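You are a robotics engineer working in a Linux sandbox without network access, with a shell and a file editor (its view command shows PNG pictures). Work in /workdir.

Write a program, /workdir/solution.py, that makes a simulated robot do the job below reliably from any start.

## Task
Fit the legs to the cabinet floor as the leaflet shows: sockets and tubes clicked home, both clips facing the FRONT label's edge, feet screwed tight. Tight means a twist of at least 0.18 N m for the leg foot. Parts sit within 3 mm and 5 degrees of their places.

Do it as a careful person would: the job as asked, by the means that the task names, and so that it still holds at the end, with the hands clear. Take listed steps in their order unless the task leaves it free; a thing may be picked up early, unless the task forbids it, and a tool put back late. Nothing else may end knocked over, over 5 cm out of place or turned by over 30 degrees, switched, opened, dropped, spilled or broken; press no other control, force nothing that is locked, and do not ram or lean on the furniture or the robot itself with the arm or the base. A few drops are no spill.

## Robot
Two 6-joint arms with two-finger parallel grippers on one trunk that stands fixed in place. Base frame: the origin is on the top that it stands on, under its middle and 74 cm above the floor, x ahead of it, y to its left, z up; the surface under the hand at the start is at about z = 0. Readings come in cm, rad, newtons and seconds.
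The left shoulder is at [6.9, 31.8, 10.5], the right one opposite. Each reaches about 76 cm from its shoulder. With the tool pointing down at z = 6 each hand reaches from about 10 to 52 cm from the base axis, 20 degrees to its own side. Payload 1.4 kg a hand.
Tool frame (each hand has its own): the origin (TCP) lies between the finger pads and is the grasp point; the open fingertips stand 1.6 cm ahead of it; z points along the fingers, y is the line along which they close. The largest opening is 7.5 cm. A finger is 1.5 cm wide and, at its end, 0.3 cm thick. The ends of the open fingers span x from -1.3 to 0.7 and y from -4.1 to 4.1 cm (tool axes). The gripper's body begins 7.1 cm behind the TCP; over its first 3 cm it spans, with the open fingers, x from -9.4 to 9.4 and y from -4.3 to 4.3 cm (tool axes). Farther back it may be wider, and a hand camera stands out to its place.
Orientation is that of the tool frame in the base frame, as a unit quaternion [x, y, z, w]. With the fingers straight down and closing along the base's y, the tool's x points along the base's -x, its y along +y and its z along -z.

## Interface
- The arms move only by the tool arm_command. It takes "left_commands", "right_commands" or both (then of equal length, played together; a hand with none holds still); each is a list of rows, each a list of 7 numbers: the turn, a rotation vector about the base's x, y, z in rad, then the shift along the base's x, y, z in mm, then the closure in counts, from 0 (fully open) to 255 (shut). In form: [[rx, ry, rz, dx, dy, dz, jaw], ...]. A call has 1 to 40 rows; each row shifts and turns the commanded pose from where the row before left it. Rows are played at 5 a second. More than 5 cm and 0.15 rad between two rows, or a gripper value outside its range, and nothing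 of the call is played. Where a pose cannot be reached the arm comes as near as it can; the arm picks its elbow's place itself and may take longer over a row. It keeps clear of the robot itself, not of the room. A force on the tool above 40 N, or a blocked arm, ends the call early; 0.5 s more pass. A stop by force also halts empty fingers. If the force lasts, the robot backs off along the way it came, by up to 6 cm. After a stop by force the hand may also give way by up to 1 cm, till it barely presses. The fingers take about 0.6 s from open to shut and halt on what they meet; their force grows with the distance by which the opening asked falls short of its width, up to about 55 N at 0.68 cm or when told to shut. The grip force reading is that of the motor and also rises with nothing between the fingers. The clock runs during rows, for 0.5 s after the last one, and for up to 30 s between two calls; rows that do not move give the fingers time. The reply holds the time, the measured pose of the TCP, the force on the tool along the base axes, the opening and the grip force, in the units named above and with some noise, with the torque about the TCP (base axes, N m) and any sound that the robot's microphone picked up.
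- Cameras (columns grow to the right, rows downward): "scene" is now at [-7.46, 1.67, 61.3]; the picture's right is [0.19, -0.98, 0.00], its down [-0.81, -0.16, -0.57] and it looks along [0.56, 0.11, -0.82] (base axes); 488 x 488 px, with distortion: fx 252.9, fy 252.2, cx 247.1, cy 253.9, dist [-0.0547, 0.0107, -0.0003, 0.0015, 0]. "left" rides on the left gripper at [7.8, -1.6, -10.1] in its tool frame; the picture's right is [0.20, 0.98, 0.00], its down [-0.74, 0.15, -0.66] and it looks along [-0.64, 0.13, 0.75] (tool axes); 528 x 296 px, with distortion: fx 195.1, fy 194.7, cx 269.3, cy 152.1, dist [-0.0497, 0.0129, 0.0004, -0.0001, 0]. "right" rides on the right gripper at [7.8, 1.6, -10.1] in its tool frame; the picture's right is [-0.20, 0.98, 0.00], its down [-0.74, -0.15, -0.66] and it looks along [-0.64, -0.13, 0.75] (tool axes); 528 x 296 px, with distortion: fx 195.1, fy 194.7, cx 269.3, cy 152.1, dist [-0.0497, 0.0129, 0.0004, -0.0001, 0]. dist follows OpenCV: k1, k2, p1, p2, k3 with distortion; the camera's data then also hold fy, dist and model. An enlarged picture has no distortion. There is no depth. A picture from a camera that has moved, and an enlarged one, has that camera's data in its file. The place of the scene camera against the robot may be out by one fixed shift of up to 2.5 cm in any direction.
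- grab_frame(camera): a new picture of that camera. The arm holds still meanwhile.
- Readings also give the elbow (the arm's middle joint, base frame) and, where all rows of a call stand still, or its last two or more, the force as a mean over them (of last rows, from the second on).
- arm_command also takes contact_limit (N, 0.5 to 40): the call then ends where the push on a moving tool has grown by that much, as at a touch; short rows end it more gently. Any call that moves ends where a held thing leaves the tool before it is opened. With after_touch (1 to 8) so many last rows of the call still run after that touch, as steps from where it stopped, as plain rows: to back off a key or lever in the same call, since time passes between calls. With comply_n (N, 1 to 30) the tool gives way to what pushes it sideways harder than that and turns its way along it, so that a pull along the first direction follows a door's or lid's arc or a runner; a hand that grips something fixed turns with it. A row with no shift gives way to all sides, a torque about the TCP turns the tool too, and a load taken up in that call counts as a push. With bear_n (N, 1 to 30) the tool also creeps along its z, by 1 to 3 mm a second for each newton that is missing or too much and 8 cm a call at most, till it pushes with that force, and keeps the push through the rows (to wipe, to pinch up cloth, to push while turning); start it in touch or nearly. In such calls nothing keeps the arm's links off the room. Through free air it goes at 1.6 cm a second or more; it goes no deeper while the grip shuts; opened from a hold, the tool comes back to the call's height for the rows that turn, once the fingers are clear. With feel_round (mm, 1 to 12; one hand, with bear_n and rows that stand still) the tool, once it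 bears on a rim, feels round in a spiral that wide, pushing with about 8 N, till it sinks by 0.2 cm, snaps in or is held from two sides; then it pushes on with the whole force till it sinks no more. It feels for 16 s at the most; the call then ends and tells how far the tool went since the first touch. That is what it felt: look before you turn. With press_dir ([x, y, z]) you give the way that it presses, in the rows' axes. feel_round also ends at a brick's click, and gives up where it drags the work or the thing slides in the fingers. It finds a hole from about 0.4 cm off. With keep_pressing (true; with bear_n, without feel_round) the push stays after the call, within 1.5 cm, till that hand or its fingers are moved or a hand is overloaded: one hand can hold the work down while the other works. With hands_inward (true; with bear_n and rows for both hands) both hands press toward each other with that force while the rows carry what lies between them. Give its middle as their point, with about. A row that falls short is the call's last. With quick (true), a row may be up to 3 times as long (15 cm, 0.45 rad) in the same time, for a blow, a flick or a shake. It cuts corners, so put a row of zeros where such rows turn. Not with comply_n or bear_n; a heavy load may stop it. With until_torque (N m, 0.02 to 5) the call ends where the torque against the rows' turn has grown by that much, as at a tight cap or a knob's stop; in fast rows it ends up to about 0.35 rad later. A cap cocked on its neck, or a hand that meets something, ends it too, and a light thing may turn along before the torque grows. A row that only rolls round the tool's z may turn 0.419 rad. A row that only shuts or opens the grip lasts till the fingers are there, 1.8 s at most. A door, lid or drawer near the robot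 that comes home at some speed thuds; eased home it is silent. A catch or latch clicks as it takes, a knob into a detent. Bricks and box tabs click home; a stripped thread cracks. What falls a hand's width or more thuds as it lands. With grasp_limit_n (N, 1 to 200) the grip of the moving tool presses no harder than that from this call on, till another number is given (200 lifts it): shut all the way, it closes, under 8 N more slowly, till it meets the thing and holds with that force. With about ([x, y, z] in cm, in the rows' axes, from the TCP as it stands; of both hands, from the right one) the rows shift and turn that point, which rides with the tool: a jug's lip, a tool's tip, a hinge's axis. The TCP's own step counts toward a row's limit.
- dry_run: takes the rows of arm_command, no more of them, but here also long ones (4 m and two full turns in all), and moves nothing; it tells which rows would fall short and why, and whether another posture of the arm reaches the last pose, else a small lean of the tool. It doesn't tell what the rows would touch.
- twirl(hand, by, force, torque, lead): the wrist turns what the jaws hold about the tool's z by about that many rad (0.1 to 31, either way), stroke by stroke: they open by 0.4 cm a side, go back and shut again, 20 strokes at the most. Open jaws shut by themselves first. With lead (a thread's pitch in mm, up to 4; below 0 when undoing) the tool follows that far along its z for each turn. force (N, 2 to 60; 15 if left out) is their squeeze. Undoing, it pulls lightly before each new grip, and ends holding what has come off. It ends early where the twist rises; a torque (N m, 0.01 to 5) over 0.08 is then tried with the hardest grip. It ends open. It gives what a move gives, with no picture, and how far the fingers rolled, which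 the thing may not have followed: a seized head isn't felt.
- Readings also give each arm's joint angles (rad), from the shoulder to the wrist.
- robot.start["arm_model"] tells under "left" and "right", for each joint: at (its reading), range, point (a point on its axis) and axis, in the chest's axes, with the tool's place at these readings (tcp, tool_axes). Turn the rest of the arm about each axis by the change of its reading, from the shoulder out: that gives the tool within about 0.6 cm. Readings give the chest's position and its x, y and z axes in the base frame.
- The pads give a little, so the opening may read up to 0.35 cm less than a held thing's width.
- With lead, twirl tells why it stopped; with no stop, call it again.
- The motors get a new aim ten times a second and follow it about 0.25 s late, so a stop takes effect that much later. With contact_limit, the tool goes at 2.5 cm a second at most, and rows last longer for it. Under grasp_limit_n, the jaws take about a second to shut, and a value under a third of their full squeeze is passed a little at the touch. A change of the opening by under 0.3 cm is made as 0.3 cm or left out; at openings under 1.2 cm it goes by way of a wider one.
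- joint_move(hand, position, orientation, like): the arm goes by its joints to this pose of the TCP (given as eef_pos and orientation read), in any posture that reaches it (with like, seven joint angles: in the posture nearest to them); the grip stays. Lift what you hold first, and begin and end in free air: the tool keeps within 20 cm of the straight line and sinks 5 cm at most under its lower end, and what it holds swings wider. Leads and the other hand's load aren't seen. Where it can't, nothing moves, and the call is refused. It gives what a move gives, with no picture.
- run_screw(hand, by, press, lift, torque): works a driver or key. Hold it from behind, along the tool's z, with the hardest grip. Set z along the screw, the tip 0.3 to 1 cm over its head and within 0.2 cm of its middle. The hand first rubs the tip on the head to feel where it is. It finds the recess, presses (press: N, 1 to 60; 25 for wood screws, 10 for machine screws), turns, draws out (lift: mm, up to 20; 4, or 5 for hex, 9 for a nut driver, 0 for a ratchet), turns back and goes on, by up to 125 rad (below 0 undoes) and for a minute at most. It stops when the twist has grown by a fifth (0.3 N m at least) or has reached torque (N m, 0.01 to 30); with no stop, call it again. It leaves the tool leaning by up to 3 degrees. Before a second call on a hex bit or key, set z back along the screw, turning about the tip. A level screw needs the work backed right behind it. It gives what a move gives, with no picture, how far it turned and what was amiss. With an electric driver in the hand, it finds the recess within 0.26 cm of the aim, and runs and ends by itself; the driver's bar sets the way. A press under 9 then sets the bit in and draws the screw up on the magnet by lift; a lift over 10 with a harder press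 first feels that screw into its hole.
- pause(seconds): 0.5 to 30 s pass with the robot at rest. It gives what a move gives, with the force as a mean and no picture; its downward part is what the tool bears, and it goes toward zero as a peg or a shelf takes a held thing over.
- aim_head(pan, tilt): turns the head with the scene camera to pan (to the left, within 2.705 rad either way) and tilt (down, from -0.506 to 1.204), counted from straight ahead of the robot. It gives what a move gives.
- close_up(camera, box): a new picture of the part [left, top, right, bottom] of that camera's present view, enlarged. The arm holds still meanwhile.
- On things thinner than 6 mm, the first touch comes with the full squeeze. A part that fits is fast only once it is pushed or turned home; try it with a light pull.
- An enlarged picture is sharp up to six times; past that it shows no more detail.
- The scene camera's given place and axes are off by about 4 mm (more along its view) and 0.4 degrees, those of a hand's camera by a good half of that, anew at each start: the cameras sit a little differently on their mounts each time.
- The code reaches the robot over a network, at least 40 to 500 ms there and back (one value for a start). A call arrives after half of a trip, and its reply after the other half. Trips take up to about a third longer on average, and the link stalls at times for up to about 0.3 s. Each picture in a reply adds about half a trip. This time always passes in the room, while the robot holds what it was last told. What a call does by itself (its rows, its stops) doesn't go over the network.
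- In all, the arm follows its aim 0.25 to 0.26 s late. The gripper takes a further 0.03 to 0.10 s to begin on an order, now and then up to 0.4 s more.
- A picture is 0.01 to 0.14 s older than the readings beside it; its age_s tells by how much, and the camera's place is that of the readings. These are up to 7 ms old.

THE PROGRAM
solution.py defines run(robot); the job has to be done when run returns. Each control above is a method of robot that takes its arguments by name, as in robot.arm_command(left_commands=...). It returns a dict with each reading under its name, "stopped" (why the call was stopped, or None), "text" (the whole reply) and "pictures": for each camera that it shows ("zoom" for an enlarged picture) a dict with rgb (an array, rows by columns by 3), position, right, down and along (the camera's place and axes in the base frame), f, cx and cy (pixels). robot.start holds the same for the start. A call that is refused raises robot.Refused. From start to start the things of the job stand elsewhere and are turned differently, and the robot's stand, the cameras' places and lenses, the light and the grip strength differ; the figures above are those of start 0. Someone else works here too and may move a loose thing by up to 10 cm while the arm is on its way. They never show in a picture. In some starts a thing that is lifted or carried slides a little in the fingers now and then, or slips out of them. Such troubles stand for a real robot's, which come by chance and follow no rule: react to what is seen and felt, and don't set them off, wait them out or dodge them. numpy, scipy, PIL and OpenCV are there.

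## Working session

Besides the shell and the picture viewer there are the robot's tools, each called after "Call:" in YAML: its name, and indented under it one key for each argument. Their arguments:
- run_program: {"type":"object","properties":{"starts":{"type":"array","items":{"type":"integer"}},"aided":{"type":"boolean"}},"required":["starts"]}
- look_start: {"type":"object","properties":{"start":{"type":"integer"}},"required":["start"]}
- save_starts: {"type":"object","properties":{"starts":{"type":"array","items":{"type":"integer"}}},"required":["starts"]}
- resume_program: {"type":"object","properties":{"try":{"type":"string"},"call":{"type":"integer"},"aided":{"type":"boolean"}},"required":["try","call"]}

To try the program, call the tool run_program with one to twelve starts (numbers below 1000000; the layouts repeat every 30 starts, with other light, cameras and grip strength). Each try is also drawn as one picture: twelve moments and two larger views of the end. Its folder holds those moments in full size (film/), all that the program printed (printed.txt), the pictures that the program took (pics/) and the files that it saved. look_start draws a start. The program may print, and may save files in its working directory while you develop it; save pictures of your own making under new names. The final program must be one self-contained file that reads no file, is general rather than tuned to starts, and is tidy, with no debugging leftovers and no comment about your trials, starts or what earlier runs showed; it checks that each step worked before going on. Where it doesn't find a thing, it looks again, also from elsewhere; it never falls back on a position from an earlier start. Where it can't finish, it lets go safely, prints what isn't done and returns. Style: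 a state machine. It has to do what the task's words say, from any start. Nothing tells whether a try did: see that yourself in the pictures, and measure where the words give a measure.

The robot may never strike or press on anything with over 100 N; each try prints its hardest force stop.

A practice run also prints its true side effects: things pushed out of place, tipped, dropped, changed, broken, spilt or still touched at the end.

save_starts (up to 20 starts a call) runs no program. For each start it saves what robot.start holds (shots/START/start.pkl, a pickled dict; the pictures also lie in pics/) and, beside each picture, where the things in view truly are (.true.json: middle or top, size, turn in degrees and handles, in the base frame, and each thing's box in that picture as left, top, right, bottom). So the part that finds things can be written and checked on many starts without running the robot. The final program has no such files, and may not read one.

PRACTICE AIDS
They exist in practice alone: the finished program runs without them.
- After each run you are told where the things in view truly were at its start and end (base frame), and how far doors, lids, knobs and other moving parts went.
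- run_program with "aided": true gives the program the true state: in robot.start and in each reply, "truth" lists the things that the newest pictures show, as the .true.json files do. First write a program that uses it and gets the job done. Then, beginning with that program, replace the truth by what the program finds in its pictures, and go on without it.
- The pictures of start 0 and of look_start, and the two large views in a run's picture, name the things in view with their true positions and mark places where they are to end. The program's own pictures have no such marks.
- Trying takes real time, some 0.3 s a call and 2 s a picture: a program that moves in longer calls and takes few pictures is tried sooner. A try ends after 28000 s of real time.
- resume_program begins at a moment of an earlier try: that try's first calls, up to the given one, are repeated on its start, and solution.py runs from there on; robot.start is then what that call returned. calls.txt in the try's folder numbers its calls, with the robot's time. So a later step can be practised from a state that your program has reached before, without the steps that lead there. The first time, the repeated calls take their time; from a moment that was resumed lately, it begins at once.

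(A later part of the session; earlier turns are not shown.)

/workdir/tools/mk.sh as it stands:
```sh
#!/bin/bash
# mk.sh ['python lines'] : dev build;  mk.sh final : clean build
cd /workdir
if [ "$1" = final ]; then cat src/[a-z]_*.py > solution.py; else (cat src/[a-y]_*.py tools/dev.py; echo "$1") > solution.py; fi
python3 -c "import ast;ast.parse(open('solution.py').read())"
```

```bash
cd /workdir && sed -n 330,600p src/k_job.py; cat src/z_run.py; cat tools/dev.py; cat tools/tplan.py; cat tools/sum.py
```

```text
        return self.survey

    def align(self):
        """Brings the held part over its seat, by what the hand's camera sees of both."""
        arm, kind = self.arm, self.part.kind
        for _ in range(4):
            home = self.world.board @ self.seat.home
            site = None if self.hold_has_changed() else self.sight_site(home(UP * kind.depth))
            if site is None:
                return self.carry
            self.goal = self.tool_at(site @ home)
            error = self.goal @ arm.pose.inv()
            near = np.linalg.norm((self.goal.p - arm.pose.p)[:2]) < 0.5 and np.linalg.norm(rotvec(error.R)) < 0.04
            arm.go_straight(self.goal.shifted(UP * (kind.depth + 0.9)), step=1.0)
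            if near:
                return self.insert
        raise Trouble(f"the {kind.name} could not be brought over its seat")

    def enter(self, goal):
        """Lowers the held part in small steps, each mending the last one's error; tells whether it found the way in."""
        arm, kind = self.arm, self.part.kind
        way_in = min(1.0, kind.depth - kind.loose)
        inside = goal.shifted(UP * (kind.depth - way_in))
        arm.step_to(goal.shifted(UP * (kind.depth + 0.5)))
        for _ in range(4):
            arm.step_to(goal.shifted(UP * (kind.depth + 0.2)))
            if np.linalg.norm((arm.pose.p - goal.p)[:2]) < 0.13:
                break
        for share in (0.2, 0.6, 1.0):
            level = goal.shifted(UP * (kind.depth - share * way_in))
            arm.step_to(level)
            if self.height_over(level) > 0.3:
                break
        if self.height_over(inside) > 0.45 * way_in:
            arm.bear([arm.angles_for(inside)] * 2, 4.0)
        return self.height_over(inside) <= 0.45 * way_in

    def slide_down(self):
        """Slides a part that has found the way in down to where it rests, wiggling it if it sticks."""
        arm, rest = self.arm, self.goal.shifted(UP * (self.part.kind.loose - 0.1))
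        if self.height_over(rest) > 0.38:
            arm.bear(arm.straight_path(rest, step=0.7), 2.0)
        for radius, push in ((0.2, 5.0), (0.4, 8.0)):
            if self.height_over(rest) > 0.38:
                circle = [rest.shifted(radius * turn_about(UP, angle) @ AHEAD) for angle in np.arange(0, 7, 0.7)]
                arm.bear([arm.angles_for(pose) for pose in circle + [rest]], push)
        return self.height_over(rest) <= 0.38

    def insert(self):
        arm, seat, kind = self.arm, self.seat, self.part.kind
        self.link.sounds.clear()
        asides = [np.zeros(3)] + [0.33 * turn_about(UP, angle) @ AHEAD for angle in np.radians([0, 180, 60, 240, 120, 300])]
        self.goal = next(filter(self.enter, map(self.goal.shifted, asides)), None)
        if self.goal is None or not self.slide_down() or not arm.holds(self.take.width):
            raise Trouble(f"{seat} did not go in")
        seat.state = "loose"
        if kind is CLIP:
            return self.set_clip
        if kind is not FOOT and press_costs(arm, self.goal[None], spare=0.04)[0] < NO_WAY:
            return self.press
        arm.exert(arm.angles, 0.0)
        self.let_go()
        return self.choose

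    def regrip(self):
        """Takes a part anew where it sits, to push it home or to turn it."""
        seat = self.seat
        self.part = Part(seat.kind, self.world.board @ seat.pose)
        self.take = self.planner.plan_regrip(seat, self.part.pose)
        arm = self.take.arm
        self.travel(arm, arm.angles_for((self.part.pose @ self.take.tool).shifted(UP * HOVER)), self.take.opening)
        site = self.sight_site(self.part.middle, without=seat)
        if site is None:
            return self.regrip
        height, yaw = self.sight_seated(site)
        home = site @ self.world.board @ seat.home
        self.close_on(home @ upright(UP * height, yaw))
        self.goal = home @ self.take.tool
        self.link.sounds.clear()
        return self.set_clip if seat.kind is CLIP else self.press

    def sight_seated(self, site):
        seat, arm = self.seat, self.arm
        middle = (site @ self.world.board @ seat.pose)(seat.kind.shape.middle)
        view = self.eyes.zoom(arm.side, middle, seat.kind.shape.radius + 1.5)
        height, yaw, match = self.eyes.seated(view, seat, site, [self.eyes.fingers(arm)])
        if match < 0.4:
            seat.state = "empty"
            raise Trouble(f"{seat} is not in its seat")
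        return height, yaw

    def press(self):
        """Pushes a socket or a tube down, harder and harder, till it clicks."""
        arm, q = self.arm, self.arm.angles_for(self.goal)
        for force in PRESS_FORCES:
            if self.link.heard_snap() or arm.exert(q, force)["stopped"]:
                break
        arm.exert(q, 0.0)
        self.let_go()
        if not self.link.heard_snap():
            return self.retry(f"{self.seat} did not click")
        self.seat.state = "fast"
        return self.choose

    def set_clip(self):
        """Seats the clip on the tube's collar, facing the front, and looks at it."""
        arm, seat = self.arm, self.seat
        arm.bear(arm.straight_path(self.goal), 6.0)
        arm.exert(arm.angles, 0.0)
        self.let_go(CLIP.depth + 1.5)
        height, seat.yaw = self.sight_seated(self.sight_site((self.world.board @ seat.home).p, without=seat) or Pose())
        if abs(seat.yaw) > CLIP_TOLERANCE or height > 0.2:
            return self.retry(f"{seat} is not home yet")
        seat.state = "fast"
        return self.choose

    def square_clip(self):
        """Turns a clip that has crept round under its foot to the front again; the inspection checks it.
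        The hand aims a little past square, since the plate has play between the fingers."""
        seat, board = self.seat, self.world.board
        self.take = self.planner.plan_squaring(seat)
        arm, turned = self.take.arm, board @ seat.pose @ self.take.tool
        square = board @ seat.home @ upright(None, -np.sign(seat.yaw) * 0.04) @ self.take.tool
        self.travel(arm, arm.angles_for(turned.shifted(UP * HOVER)), self.take.opening)
        site = self.sight_site((board @ seat.home).p, without=seat)
        if site is None:
            return self.square_clip
        self.come_down(site @ turned, 0.3)
        arm.go_straight(site @ square)
        arm.settle(site @ square, 0.1)
        arm.grip(self.take.width, 12)
        self.let_go()
        seat.state = "fast"
        return self.choose

    def screw(self):
        """Turns a foot down, stroke by stroke, till it stops; tightens it, and looks whether it is down."""
        seat = self.seat
        arm, lean, first, last = self.planner.plan_strokes(seat)
        centre = (self.world.board @ seat.home)(UP * FOOT.grips[0].height)
        start = Pose(tool_turn(first, lean), centre)
        self.travel(arm, self.around(arm).lifted(arm.angles_for(start.shifted(UP * FOOT.loose)), 4.0), FULL_OPENING)
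        site = self.sight_site(centre, without=seat)
        if site is None:
            return self.screw
        tight = self.turn_down(site @ start, first - last, self.sight_seated(site)[0])
        arm.set_opening(FULL_OPENING, rows=2)
        arm.follow(arm.rows_through([arm.angles, self.around(arm).lifted(arm.angles, 4.0)], step=2.0))
        if self.sight_seated(self.sight_site(centre, without=seat) or Pose())[0] > 0.17 or not tight:
            return self.retry(f"{seat} is not tight yet")
        seat.state = "fast"
        return self.choose

    def turn_down(self, start, sweep, height):
        """Turns a foot that stands so high clockwise, in strokes that begin at start; tells whether it came to a stop.
        The strokes are quick while the foot is surely free, and then feel for its stop.
        Each shows where the foot's axis truly is, since the hand turns about it."""
        arm, turned = self.arm, 0.0

        def stroke(end, sink, step):
            shares = eased(math.ceil(abs(end - turned) / step + 2))
            tools = Pose(turn_about(-UP, turned + shares * (end - turned)) @ start.R,
                         start.p + np.outer(np.maximum(height - shares * sink, 0), UP))
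            return [arm.angles_for(tools[k]) for k in range(len(shares))]

        self.come_down(start.shifted(UP * height), 0.4)
        for _ in range(MOST_STROKES):
            sink = THREAD_LEAD * (sweep - turned)
            free = height - sink > 0.12
            arm.grip(FOOT.grips[0].width, 22)
            gripped, pace = arm.pose, dict(quick=True) if free else dict(until_torque=0.35)
            stopped = arm.bear(stroke(sweep, sink, 0.26 if free else 0.135), 3.0, **pace)["stopped"]
            if (stopped or arm.read("moment")[2] > RISING_TWIST) and self.tighten():
                return True
            reached = sweep / 2 + wrap(-Pose(arm.pose.R @ start.R.T).yaw - sweep / 2)
            if not stopped and reached - turned > 1.5:
                start.p[:2] += np.clip(0.8 * (turning_point(gripped, arm.pose) - start.p[:2]), -0.35, 0.35)
            height, turned = height - THREAD_LEAD * (reached - turned), reached
            arm.set_opening(FULL_OPENING, rows=2)
            if height < -0.45:
                break
            back = 0.0 if sweep - turned < 0.6 else turned
            arm.follow(stroke(back, 0.0, 0.26), quick=True)
            turned = back
        return False

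    def tighten(self):
        """Twists the foot with the hardest grip, and tells whether it held against the twist."""
        arm = self.arm
        arm.grip(FOOT.grips[0].width)
        for _ in range(5):
            arm.exert(arm.angles, 6.0, TIGHT_TWIST)
            if not RISING_TWIST < arm.read("moment")[2] < LEAST_TWIST:
                break
        tight = arm.read("moment")[2] >= LEAST_TWIST
        arm.exert(arm.angles, 0.0)
        return tight

    # ---- states: ending and mending

    def inspect(self):
        """With the hands clear, looks at each leg's foot and clip."""
        world = self.world
        for arm in self.arms.values():
            self.park(arm)
        self.refit_board(self.find_board())
        robot = self.eyes.robot_bodies()
        for leg, hole in enumerate(world.board(HOLES)):
            view = self.eyes.zoom("scene", hole + UP * 6, 8)
            site = Fit([view], world.assembly(), Pose(None, hole), LOCAL_SLACK, robot).search(15).motion
            for seat in world.seats:
                if seat.leg == leg and seat.kind in (CLIP, FOOT):
                    height, seat.yaw, match = self.eyes.seated(view, seat, site, robot)
                    if match > 0.45 and (height > 0.3 or abs(seat.yaw) > CLIP_TOLERANCE):
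                        seat.state = "loose"
                        return self.retry(f"{seat} has not stayed home")
        print("Done: all four legs are fitted.")
        return None

    def recover(self):
        """Gets the hand clear after a setback. A part that is still held is carried on; else everything is looked at anew."""
        arm = self.arm
        if arm is None:
            return self.survey
        if self.hold and arm.holds(self.take.width) and self.seat.state == "empty":
            arm.follow(arm.rows_through([arm.angles, self.around(arm).lifted(arm.angles, self.part.kind.depth + 2)], step=2.0))
            return self.carry
        self.hold = None
        if not arm.is_near(STOWED_ANGLES):
            arm.set_opening(max(arm.width, self.take.opening if self.take else 0), rows=2)
            arm.follow(arm.rows_through([arm.angles, self.around(arm).lifted(arm.angles, HOVER)], step=2.0))
        return self.survey

    def give_up(self):
        try:
            if self.hold and self.seat.state == "empty" and self.arm.holds(self.take.width):
                self.put_back()
            if self.arm and self.arm.jaw > 250:
                self.let_go()
            for arm in self.arms.values() if self.world.board else ():
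                self.park(arm)
        except Trouble as trouble:
            print(f"The hands could not be cleared: {trouble}")
        print("Not done: " + ", ".join(str(seat) for seat in self.world.seats if seat.state != "fast") + ".")


def run(robot):
    job = Job(robot)
    job.run(job.survey)


# ================= development wrapper (not part of the final program)
import pickle, time, builtins, os, io, traceback
np.set_printoptions(precision=2, suppress=True, linewidth=200)
_logf = open('log.txt', 'w', buffering=1)
def print(*a, **k): builtins.print(*a, file=_logf, **k)
_G = globals(); _N = [0]; _J = [None]; _STATE = ['']
def _t(): return _J[0].link.readings['t'] if _J[0] else 0
def _names():
    d = {id(v): k for k, v in _G.items() if isinstance(v, (type, Kind, Shape)) and not k.startswith('_') and getattr(v, '__module__', None) == Pose.__module__}
    d.update({id(k.shape): n + '.shape' for n, k in _G.items() if isinstance(k, Kind) and not n.startswith('_')}); return d
class _P(pickle.Pickler):
    def persistent_id(s, o): return 'robot' if o is s.robot else s.names.get(id(o))
class _U(pickle.Unpickler):
    def persistent_load(s, n): return s.robot if n == 'robot' else eval(n, _G)
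def _dump(obj, name):
    with open(name, 'wb') as f:
        p = _P(f); p.robot = _J[0].link.robot; p.names = _names(); p.dispatch_table = {View: lambda v: (object.__new__, (View,), {k: x for k, x in v.__dict__.items() if k in ('rgb', 'size', 'told', 'pose', 'focal', 'centre', 'dist')})} if False else {}
        p.dump(obj)
View.__getstate__ = lambda v: {k: x for k, x in v.__dict__.items() if k in ('rgb', 'size', 'told', 'pose', 'focal', 'centre', 'dist')}
_T = []; _B = [None]
def _truth(job):
    for t in _T:
        if 'cabinet' in t['name']: _B[0] = upright([*t['centre'][:2], 2], math.radians(t['yaw'] + 90))
    if not _B[0] or not job.hold: return ''
    part = job.arm.pose @ job.hold; c = part(job.part.shape.middle)
    ts = [t for t in _T if job.part.kind.name in t['name']]
    if not ts: return ''
    t = min(ts, key=lambda t: np.linalg.norm(t['centre'] - c)); home = (_B[0] @ job.seat.home)(job.part.shape.middle)
    return 'true off %s thought %s yaw %s' % ((10 * (t['centre'] - home)).round(0), (10 * (c - (job.goal @ job.hold)(job.part.shape.middle))).round(1), t['yaw'])
_call = Link.call
def _c(self, control, **kw):
    _N[0] += 1; r = _call(self, control, **kw)
    if r.get('truth') and control in ('grab_frame', 'close_up'): _T[:] = r['truth']
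    if control not in ('grab_frame', 'close_up'):
        extra = [l for l in r['text'].split('\n') if l and not l.startswith(('left_', 'right_', 'chest', 'head pan', 't:', 'right joints', 'left joints', 'taken', 'stops so far'))]
        if extra or r['stopped']: print('      ~', _N[0], r['t'], control, r['stopped'], ' | '.join(extra)[:260])
    return r
Link.call = _c
def _fs(f): return 'm%.2f n%d %s' % (f.match, f.count, (f.state * [10, 10, 10, 57.3, 57.3, 57.3]).round(1))
_FITS = []
_refine = Fit.refine
def _r(self, *a, **k):
    if self not in _FITS: _FITS.append(self)
    del _FITS[:-12]
    return _refine(self, *a, **k)
Fit.refine = _r
_K = [0]
def _shot(f, tag):
    _K[0] += 1; ims = []
    for v in f.views:
        im = (255 * (v.rgb[..., ::-1] / 255.) ** 0.7).astype(np.uint8); p, d = seen_edges(v, [b.moved(f.motion) for b in f.bodies], f.screens, 4)
        for u in np.round(v.project(p)).astype(int): im[u[1], u[0]] = (0, 0, 255)
        ims.append(im)
    if SAVE: _dump((f.views, [b.moved(f.motion) for b in f.bodies], f.screens), 'f%03d_%s.pkl' % (_K[0], tag))
    cv2.imwrite('f%03d_%s.png' % (_K[0], tag), np.hstack(ims)); return 'f%03d' % _K[0]
def _wrap(cls, name):
    fn = getattr(cls, name)
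    def w(self, *a, **k):
        _FITS.clear(); fits = _FITS
        try: return fn(self, *a, **k)
        finally:
            if fits:
                g = [f for f in fits if f.slack.max() < 1e-4]; fits = [f for f in fits if f not in g]
                f = max(fits, key=lambda f: f.match); print('    ', name, _fs(f), '(%d)' % len(fits), _shot(f, name), *['o%.2f/%d' % (x.match, x.count) for x in g])
    setattr(cls, name, w)
for _n in ('part', 'held', 'site', 'seated'): _wrap(Eyes, _n)
_wrap(Calibration, 'add')
def _after(cls, name, say):
    fn = getattr(cls, name)
    def w(self, *a, **k):
        r = fn(self, *a, **k); print('    ', name, say(self, r, *a)); return r
    setattr(cls, name, w)
def _ft(a): return 'F%s M%s w%s' % (a.read('ft_force'), a.read('moment'), a.width)
def _err(a, P): return np.r_[(a.pose.p - P.p) * 10, np.degrees(rotvec(a.pose.R @ P.R.T))].round(1)
_after(Arm, 'exert', lambda a, r, q, *x: '%s %s %s' % (x, _err(a, a.kin.forward(q)), _ft(a)))
_after(Arm, 'bear', lambda a, r, path, *x: '%s %s %s' % (x, _err(a, a.kin.forward(path[-1])), _ft(a)))
_after(Arm, 'settle', lambda a, r, g, *x: _err(a, g))
_after(Job, 'enter', lambda j, r, g: '%s %s %s' % (r, _err(j.arm, g), _ft(j.arm)))
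_follow = Arm.follow; _dragf = open('drag.txt', 'w', buffering=1)
def _f(a, path, opening=None, **k):
    before = a.angles; _follow(a, path, opening, **k); e = np.vstack([before, path])[-4:]
    if a.aim is None: return print('      ~ resync after follow', len(path), _N[0], (a.angles - path[-1]).round(3))
    builtins.print(int(a.side == 'left'), len(path), int(a.jaw > 250), *np.r_[a.angles, e[-1] - e[0], a.angles - before, a.aim - a.motor_angles, a.angles - path[-1]].round(4), file=_dragf)
Arm.follow = _f
_after(Arm, 'grip', lambda a, r, *x: _ft(a))
def _tilt(P): return round(math.degrees(math.acos(np.clip(-P.axis[2], -1, 1))))
def _state(name):
    fn = getattr(Job, name)
    def w(self):
        _J[0] = self; c0 = time.process_time()
        if name not in ('choose',): _dump((name, self), ('stock%04d.pkl' if name == 'take_stock' else 's%04d.pkl') % _N[0])
        info = ''
        if name == 'pick': info = '%s %s at %s tilt %d grasp %d w%.1f tool %d stand %s' % (self.take.arm.side, self.seat, self.part.middle.round(1), 180 - _tilt(self.part.pose), _tilt(self.take.tool), self.take.width, _tilt(self.part.pose @ self.take.tool), self.stand and self.stand.p)
        if name == 'insert': info = _truth(self)
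        if name in ('screw', 'regrip'): info = str(self.seat)
        if name != 'choose': print('[%d] t=%.0f %s %s' % (_N[0], _t(), name.upper(), info))
        r = fn(self)
        if name in ('take_stock', 'search'):
            w_ = self.world; print('     board', w_.board.p, round(w_.board.yaw, 3), 'leaflet', w_.leaflet.p, 'holder', w_.holder and w_.holder.p)
            print('     ', [(p.kind.name, *p.middle[:2].round(1).tolist(), 180 - _tilt(p.pose), round(float(p.score), 2)) for p in w_.parts], 'cpu %.1f' % (time.process_time() - c0))
        if name == 'take_stock': self.wides = self.tiles = None
        if name in ('recover', 'put_back') and _T: print('      truth', [(t['name'].split()[-1], *np.round(t['centre'], 1).tolist(), t.get('tilt')) for t in _T if 'holder' not in t['name']])
        if name == 'calibrate':
            for a in self.arms.values(): print('     ', a.side, np.degrees(a.offsets), a.mount_error.p)
            print('      head', self.eyes.head_shift, 'rms', np.sqrt(np.mean(self.calibration.residuals(self.calibration.state)[39:] ** 2)).round(2))
        if STOP and STOP(self, name): return None
        return r
    w.__name__ = name; setattr(Job, name, w)
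for _n in 'survey calibrate take_stock search choose shift pick carry set_down put_back align insert regrip press set_clip screw inspect recover give_up'.split(): _state(_n)
RESUME = STOP = AS = SAVE = None
def run(robot):
    try:
        if RESUME:
            u = _U(open('/workdir/runs/' + RESUME, 'rb')); u.robot = robot; name, job = u.load(); _J[0] = job; _N[0] = int(RESUME[-8:-4])
            job.link.readings.update(robot.start); job.__dict__ = {'origin': None, 'carries': 0, **job.__dict__}; job.run(getattr(job, AS or name))
        else:
            job = Job(robot); job.run(job.survey)
        print('END t=%.0f setbacks %d cpu %.0f' % (_t(), job.setbacks, time.process_time()))
        builtins.print('t=%.0f setbacks %d fast %d' % (_t(), job.setbacks, sum(s.state == 'fast' for s in job.world.seats)))
    except Exception:
        print(traceback.format_exc()); builtins.print(traceback.format_exc()[-400:])

# fault injection for practice: DROP = {'socket': [n-th carries...]} opens the jaws on the way
DROP = {}; _CARRIES = {}; _rng = np.random.default_rng(); _travel = Job.travel
def _tr(job, arm, q, opening=None):
    if job.hold is not None:
        k = job.part.kind.name; _CARRIES[k] = _CARRIES.get(k, 0) + 1
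        if _CARRIES[k] in DROP.get(k, ()):
            path = job.around(arm).route(q, arm.width, job.load()); n = max(2, int(len(path) * _rng.uniform(0.0, 0.8)))
            aims = arm.aims_along(path[:n + 3]); arm.play(aims, [255] * n + [0] * (len(aims) - n)); arm.set_opening(7.5, rows=3)
            print('   DROPPED', k, n, len(path), arm.pose.p); arm.aim = None
            raise Trouble('injected drop')
    return _travel(job, arm, q, opening)
Job.travel = _tr
from lib import *
import glob
NM={'leg socket':SOCKET,'leg tube':TUBE,'leg foot':FOOT,'toe kick clip':CLIP}
def layout(s):
    T={}
    for fn in glob.glob(f'../shots/{s}/pics/*.true.json'):
        for t in json.load(open(fn))['things']: T[(t['name'],tuple(t['centre']))]=t
    for fn in glob.glob(f'../runs/017_start{s}/log.pkl'):
        for e in pickle.load(open(fn,'rb')):
            for t in e['truth']: T[(t['name'],tuple(t['centre']))]=t
    W=World()
    for t in T.values():
        c=np.array(t['centre']); y=np.radians(t['yaw'])
        if 'cabinet' in t['name']: W.board=upright([*c[:2],2]); W.leaflet=upright([c[0]+18.5,c[1],0])
        if 'holder' in t['name']: W.holder=upright([*c[:2],2.2],y)
        if t['name'] in NM:
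            k=NM[t['name']]; z=max(0,t['foot_top_z'][0])
            if k is CLIP: P=upright([c[0]-.75*np.sin(y),c[1]+.75*np.cos(y),0],y-np.pi/2)
            elif t['tilt']>20: P=upright([*c[:2],0],y+np.pi)@k.postures[1]
            else: P=upright([*c[:2],z])
            W.parts.append(Part(k,P))
    if s==9: W.parts.append(Part(FOOT,upright([13.7,-38.9,0])))
    return W
class FakeRobot:
    def __init__(s,n): s.start=pickle.load(open(f'../shots/{n}/start.pkl','rb'))
def setq(a,q): a.link.readings[a.side+'_joint angles']=a.kin.to_reading(q)
def tilt(P): return round(math.degrees(math.acos(min(1,-P.axis[2]))))
def sim(s,verbose=False):
    W=layout(s); link=Link(FakeRobot(s)); arms={h:Arm(link,h) for h in HANDS}; PL=Planner(W,arms); out=[]; rows=0; t0=time.time()
    for a in arms.values(): setq(a,a.rest_angles); a.mount=Pose(None,[7.8,1.6*(1 if a.side=='right' else -1),-10.1])
    def go(a,P,op,load=()):
        nonlocal rows
        q=a.angles_for(P); r=PL.around(a).route(q,op,load); rows+=len(r); setq(a,q)
    for seat in W.seats:
        k=seat.kind; G=grasps_of(k); line=''
        if not [p for p in W.parts if p.kind is k]: seat.state='fast'; out.append('-'); continue
        try:
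            part=PL.choose_part(seat)
            for n in range(5):
                pl=PL.plan_pick(part,seat)
                if pl is None: raise Trouble('no pick %s'%part.middle)
                tk,stand=pl; a=tk.arm; tool=part.pose@tk.tool; hold=tk.tool.inv(); w=tk.width
                go(a,tool.shifted(UP*HOVER),opening_for(w)); W.parts.remove(part)
                put=PL.plan_put(a,part,hold,w,None if stand else seat,stand)
                if put is None: raise Trouble('put None %s stand %s opening %.1f width %.1f'%(a.side,stand and stand.p,tk.opening,w))
                go(a,put.shifted(UP*(HOVER if stand else k.depth+2)),w,np.c_[hold(k.shape.corners[::4]),np.full(len(k.shape.corners[::4]),.5)])
                line+='%s%d/%d>%d'%(a.side[0].upper(),tilt(tk.tool),tilt(tool),tilt(put))
                if not stand: break
                line+='@%d,%d '%tuple(stand.p[:2]); part.pose=stand; W.parts.append(part)
            seat.state='loose'
            if k in(SOCKET,TUBE) and press_costs(a,put[None])[0]>=NO_WAY:
                tk=PL.plan_regrip(seat,W.board@seat.pose); line+=' re%s%d'%(tk.arm.side[0].upper(),tilt(tk.tool))
            if k is FOOT:
                a,lean,h0,h1=PL.plan_strokes(seat); line+=' s%s%d:%.1f'%(a.side[0].upper(),round(np.degrees(lean)),h0-h1)
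        except Trouble as e: line+=' !!'+str(e); W.parts=[p for p in W.parts if p is not part]
        seat.state='fast'; out.append(line)
    print(s,W.board.p[:2],'%.0fs'%(time.time()-t0),'rows',rows)
    for a,b in ((0,4),(4,8),(8,10),(10,14)): print('    ',' | '.join(out[a:b]))
if __name__=='__main__':
    for k in KINDS: t0=time.time(); g=grasps_of(k); print(k.name,len(g.widths),g.families.max()+1,round(time.time()-t0,2))
    for s in map(int,sys.argv[1:]): sim(s)
"sum.py RUNPREFIX... [-cN]: setbacks with context"
import sys,glob,re
c=int(next((a[2:] for a in sys.argv if a.startswith('-c')),2))
for a in sys.argv[1:]:
  if a.startswith('-'): continue
  for run in sorted(glob.glob('/workdir/runs/'+a+'*')):
    try: L=[l.rstrip() for l in open(run+'/log.txt')]
    except FileNotFoundError: continue
    n=lambda w: sum(bool(re.match(r'\[\d+\] t=\d+ '+w,l)) for l in L)
    print('==',run.split('/')[-1],' '.join('%s %d'%(w.lower(),n(w)) for w in 'SURVEY SEARCH PICK SET_DOWN REGRIP SCREW PUT_BACK'.split() if n(w)),'miss',sum('enter False' in l for l in L),'|',' '.join(x[:150] for x in L[-2:] if not x.startswith(' ')))
    k=0
    for i,l in enumerate(L):
        if k>=8: break
        if l.startswith(('Setback','Traceback')) or ('~' in l and not re.search('None (heard: snap|stops so)|torque grew',l)):
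            k+=1; st=next((x for x in L[i::-1] if x.startswith('[')),'')
            if l.startswith('Setback'):
                print('  ',st[:130])
                for x in L[max(0,i-c):i]:
                    if not x.startswith('['): print('     ',x.strip()[:150])
            print('    >',l.strip()[:170])
```

```bash
cd /workdir && tools/mk.sh "" && cd tools && (python3 tplan.py 0 1 2 3 4 5 6 7 8 9 > /tmp/tp0.txt 2>&1 &  python3 tplan.py 10 11 12 13 14 15 16 17 18 19 > /tmp/tp1.txt 2>&1; wait); grep -c . /tmp/tp0.txt /tmp/tp1.txt; grep -h '!!\|Error\|Trace' /tmp/tp0.txt /tmp/tp1.txt; grep -h rows /tmp/tp0.txt /tmp/tp1.txt
```

```text
/tmp/tp0.txt:54
/tmp/tp1.txt:54
0 [32. 21.] 22s rows 450
1 [ 32. -19.] 22s rows 463
2 [ 32. -19.] 22s rows 477
3 [ 32. -19.] 32s rows 545
4 [ 32. -19.] 40s rows 526
5 [ 32. -19.] 27s rows 504
6 [ 32. -19.] 18s rows 463
7 [ 27. -19.] 17s rows 422
8 [ 32. -19.] 17s rows 445
9 [ 32. -14.] 20s rows 434
10 [32. -9.] 66s rows 572
11 [ 32. -19.] 25s rows 456
12 [32. 21.] 21s rows 455
13 [32. 21.] 23s rows 439
14 [32. -9.] 22s rows 426
15 [ 32. -19.] 23s rows 513
16 [ 27. -19.] 18s rows 488
17 [ 32. -19.] 30s rows 477
18 [ 32. -19.] 15s rows 485
19 [ 32. -19.] 17s rows 424
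```

```bash
cd /workdir && sed -i 's/set_clip screw inspect/set_clip square_clip screw inspect/' tools/dev.py && tools/mk.sh "" && tail -3 solution.py && ls runs | tail -5
```

```text
    return _travel(job, arm, q, opening)
Job.travel = _tr

047_start76
047_start99
048_start45
049_start45
050_start45
```

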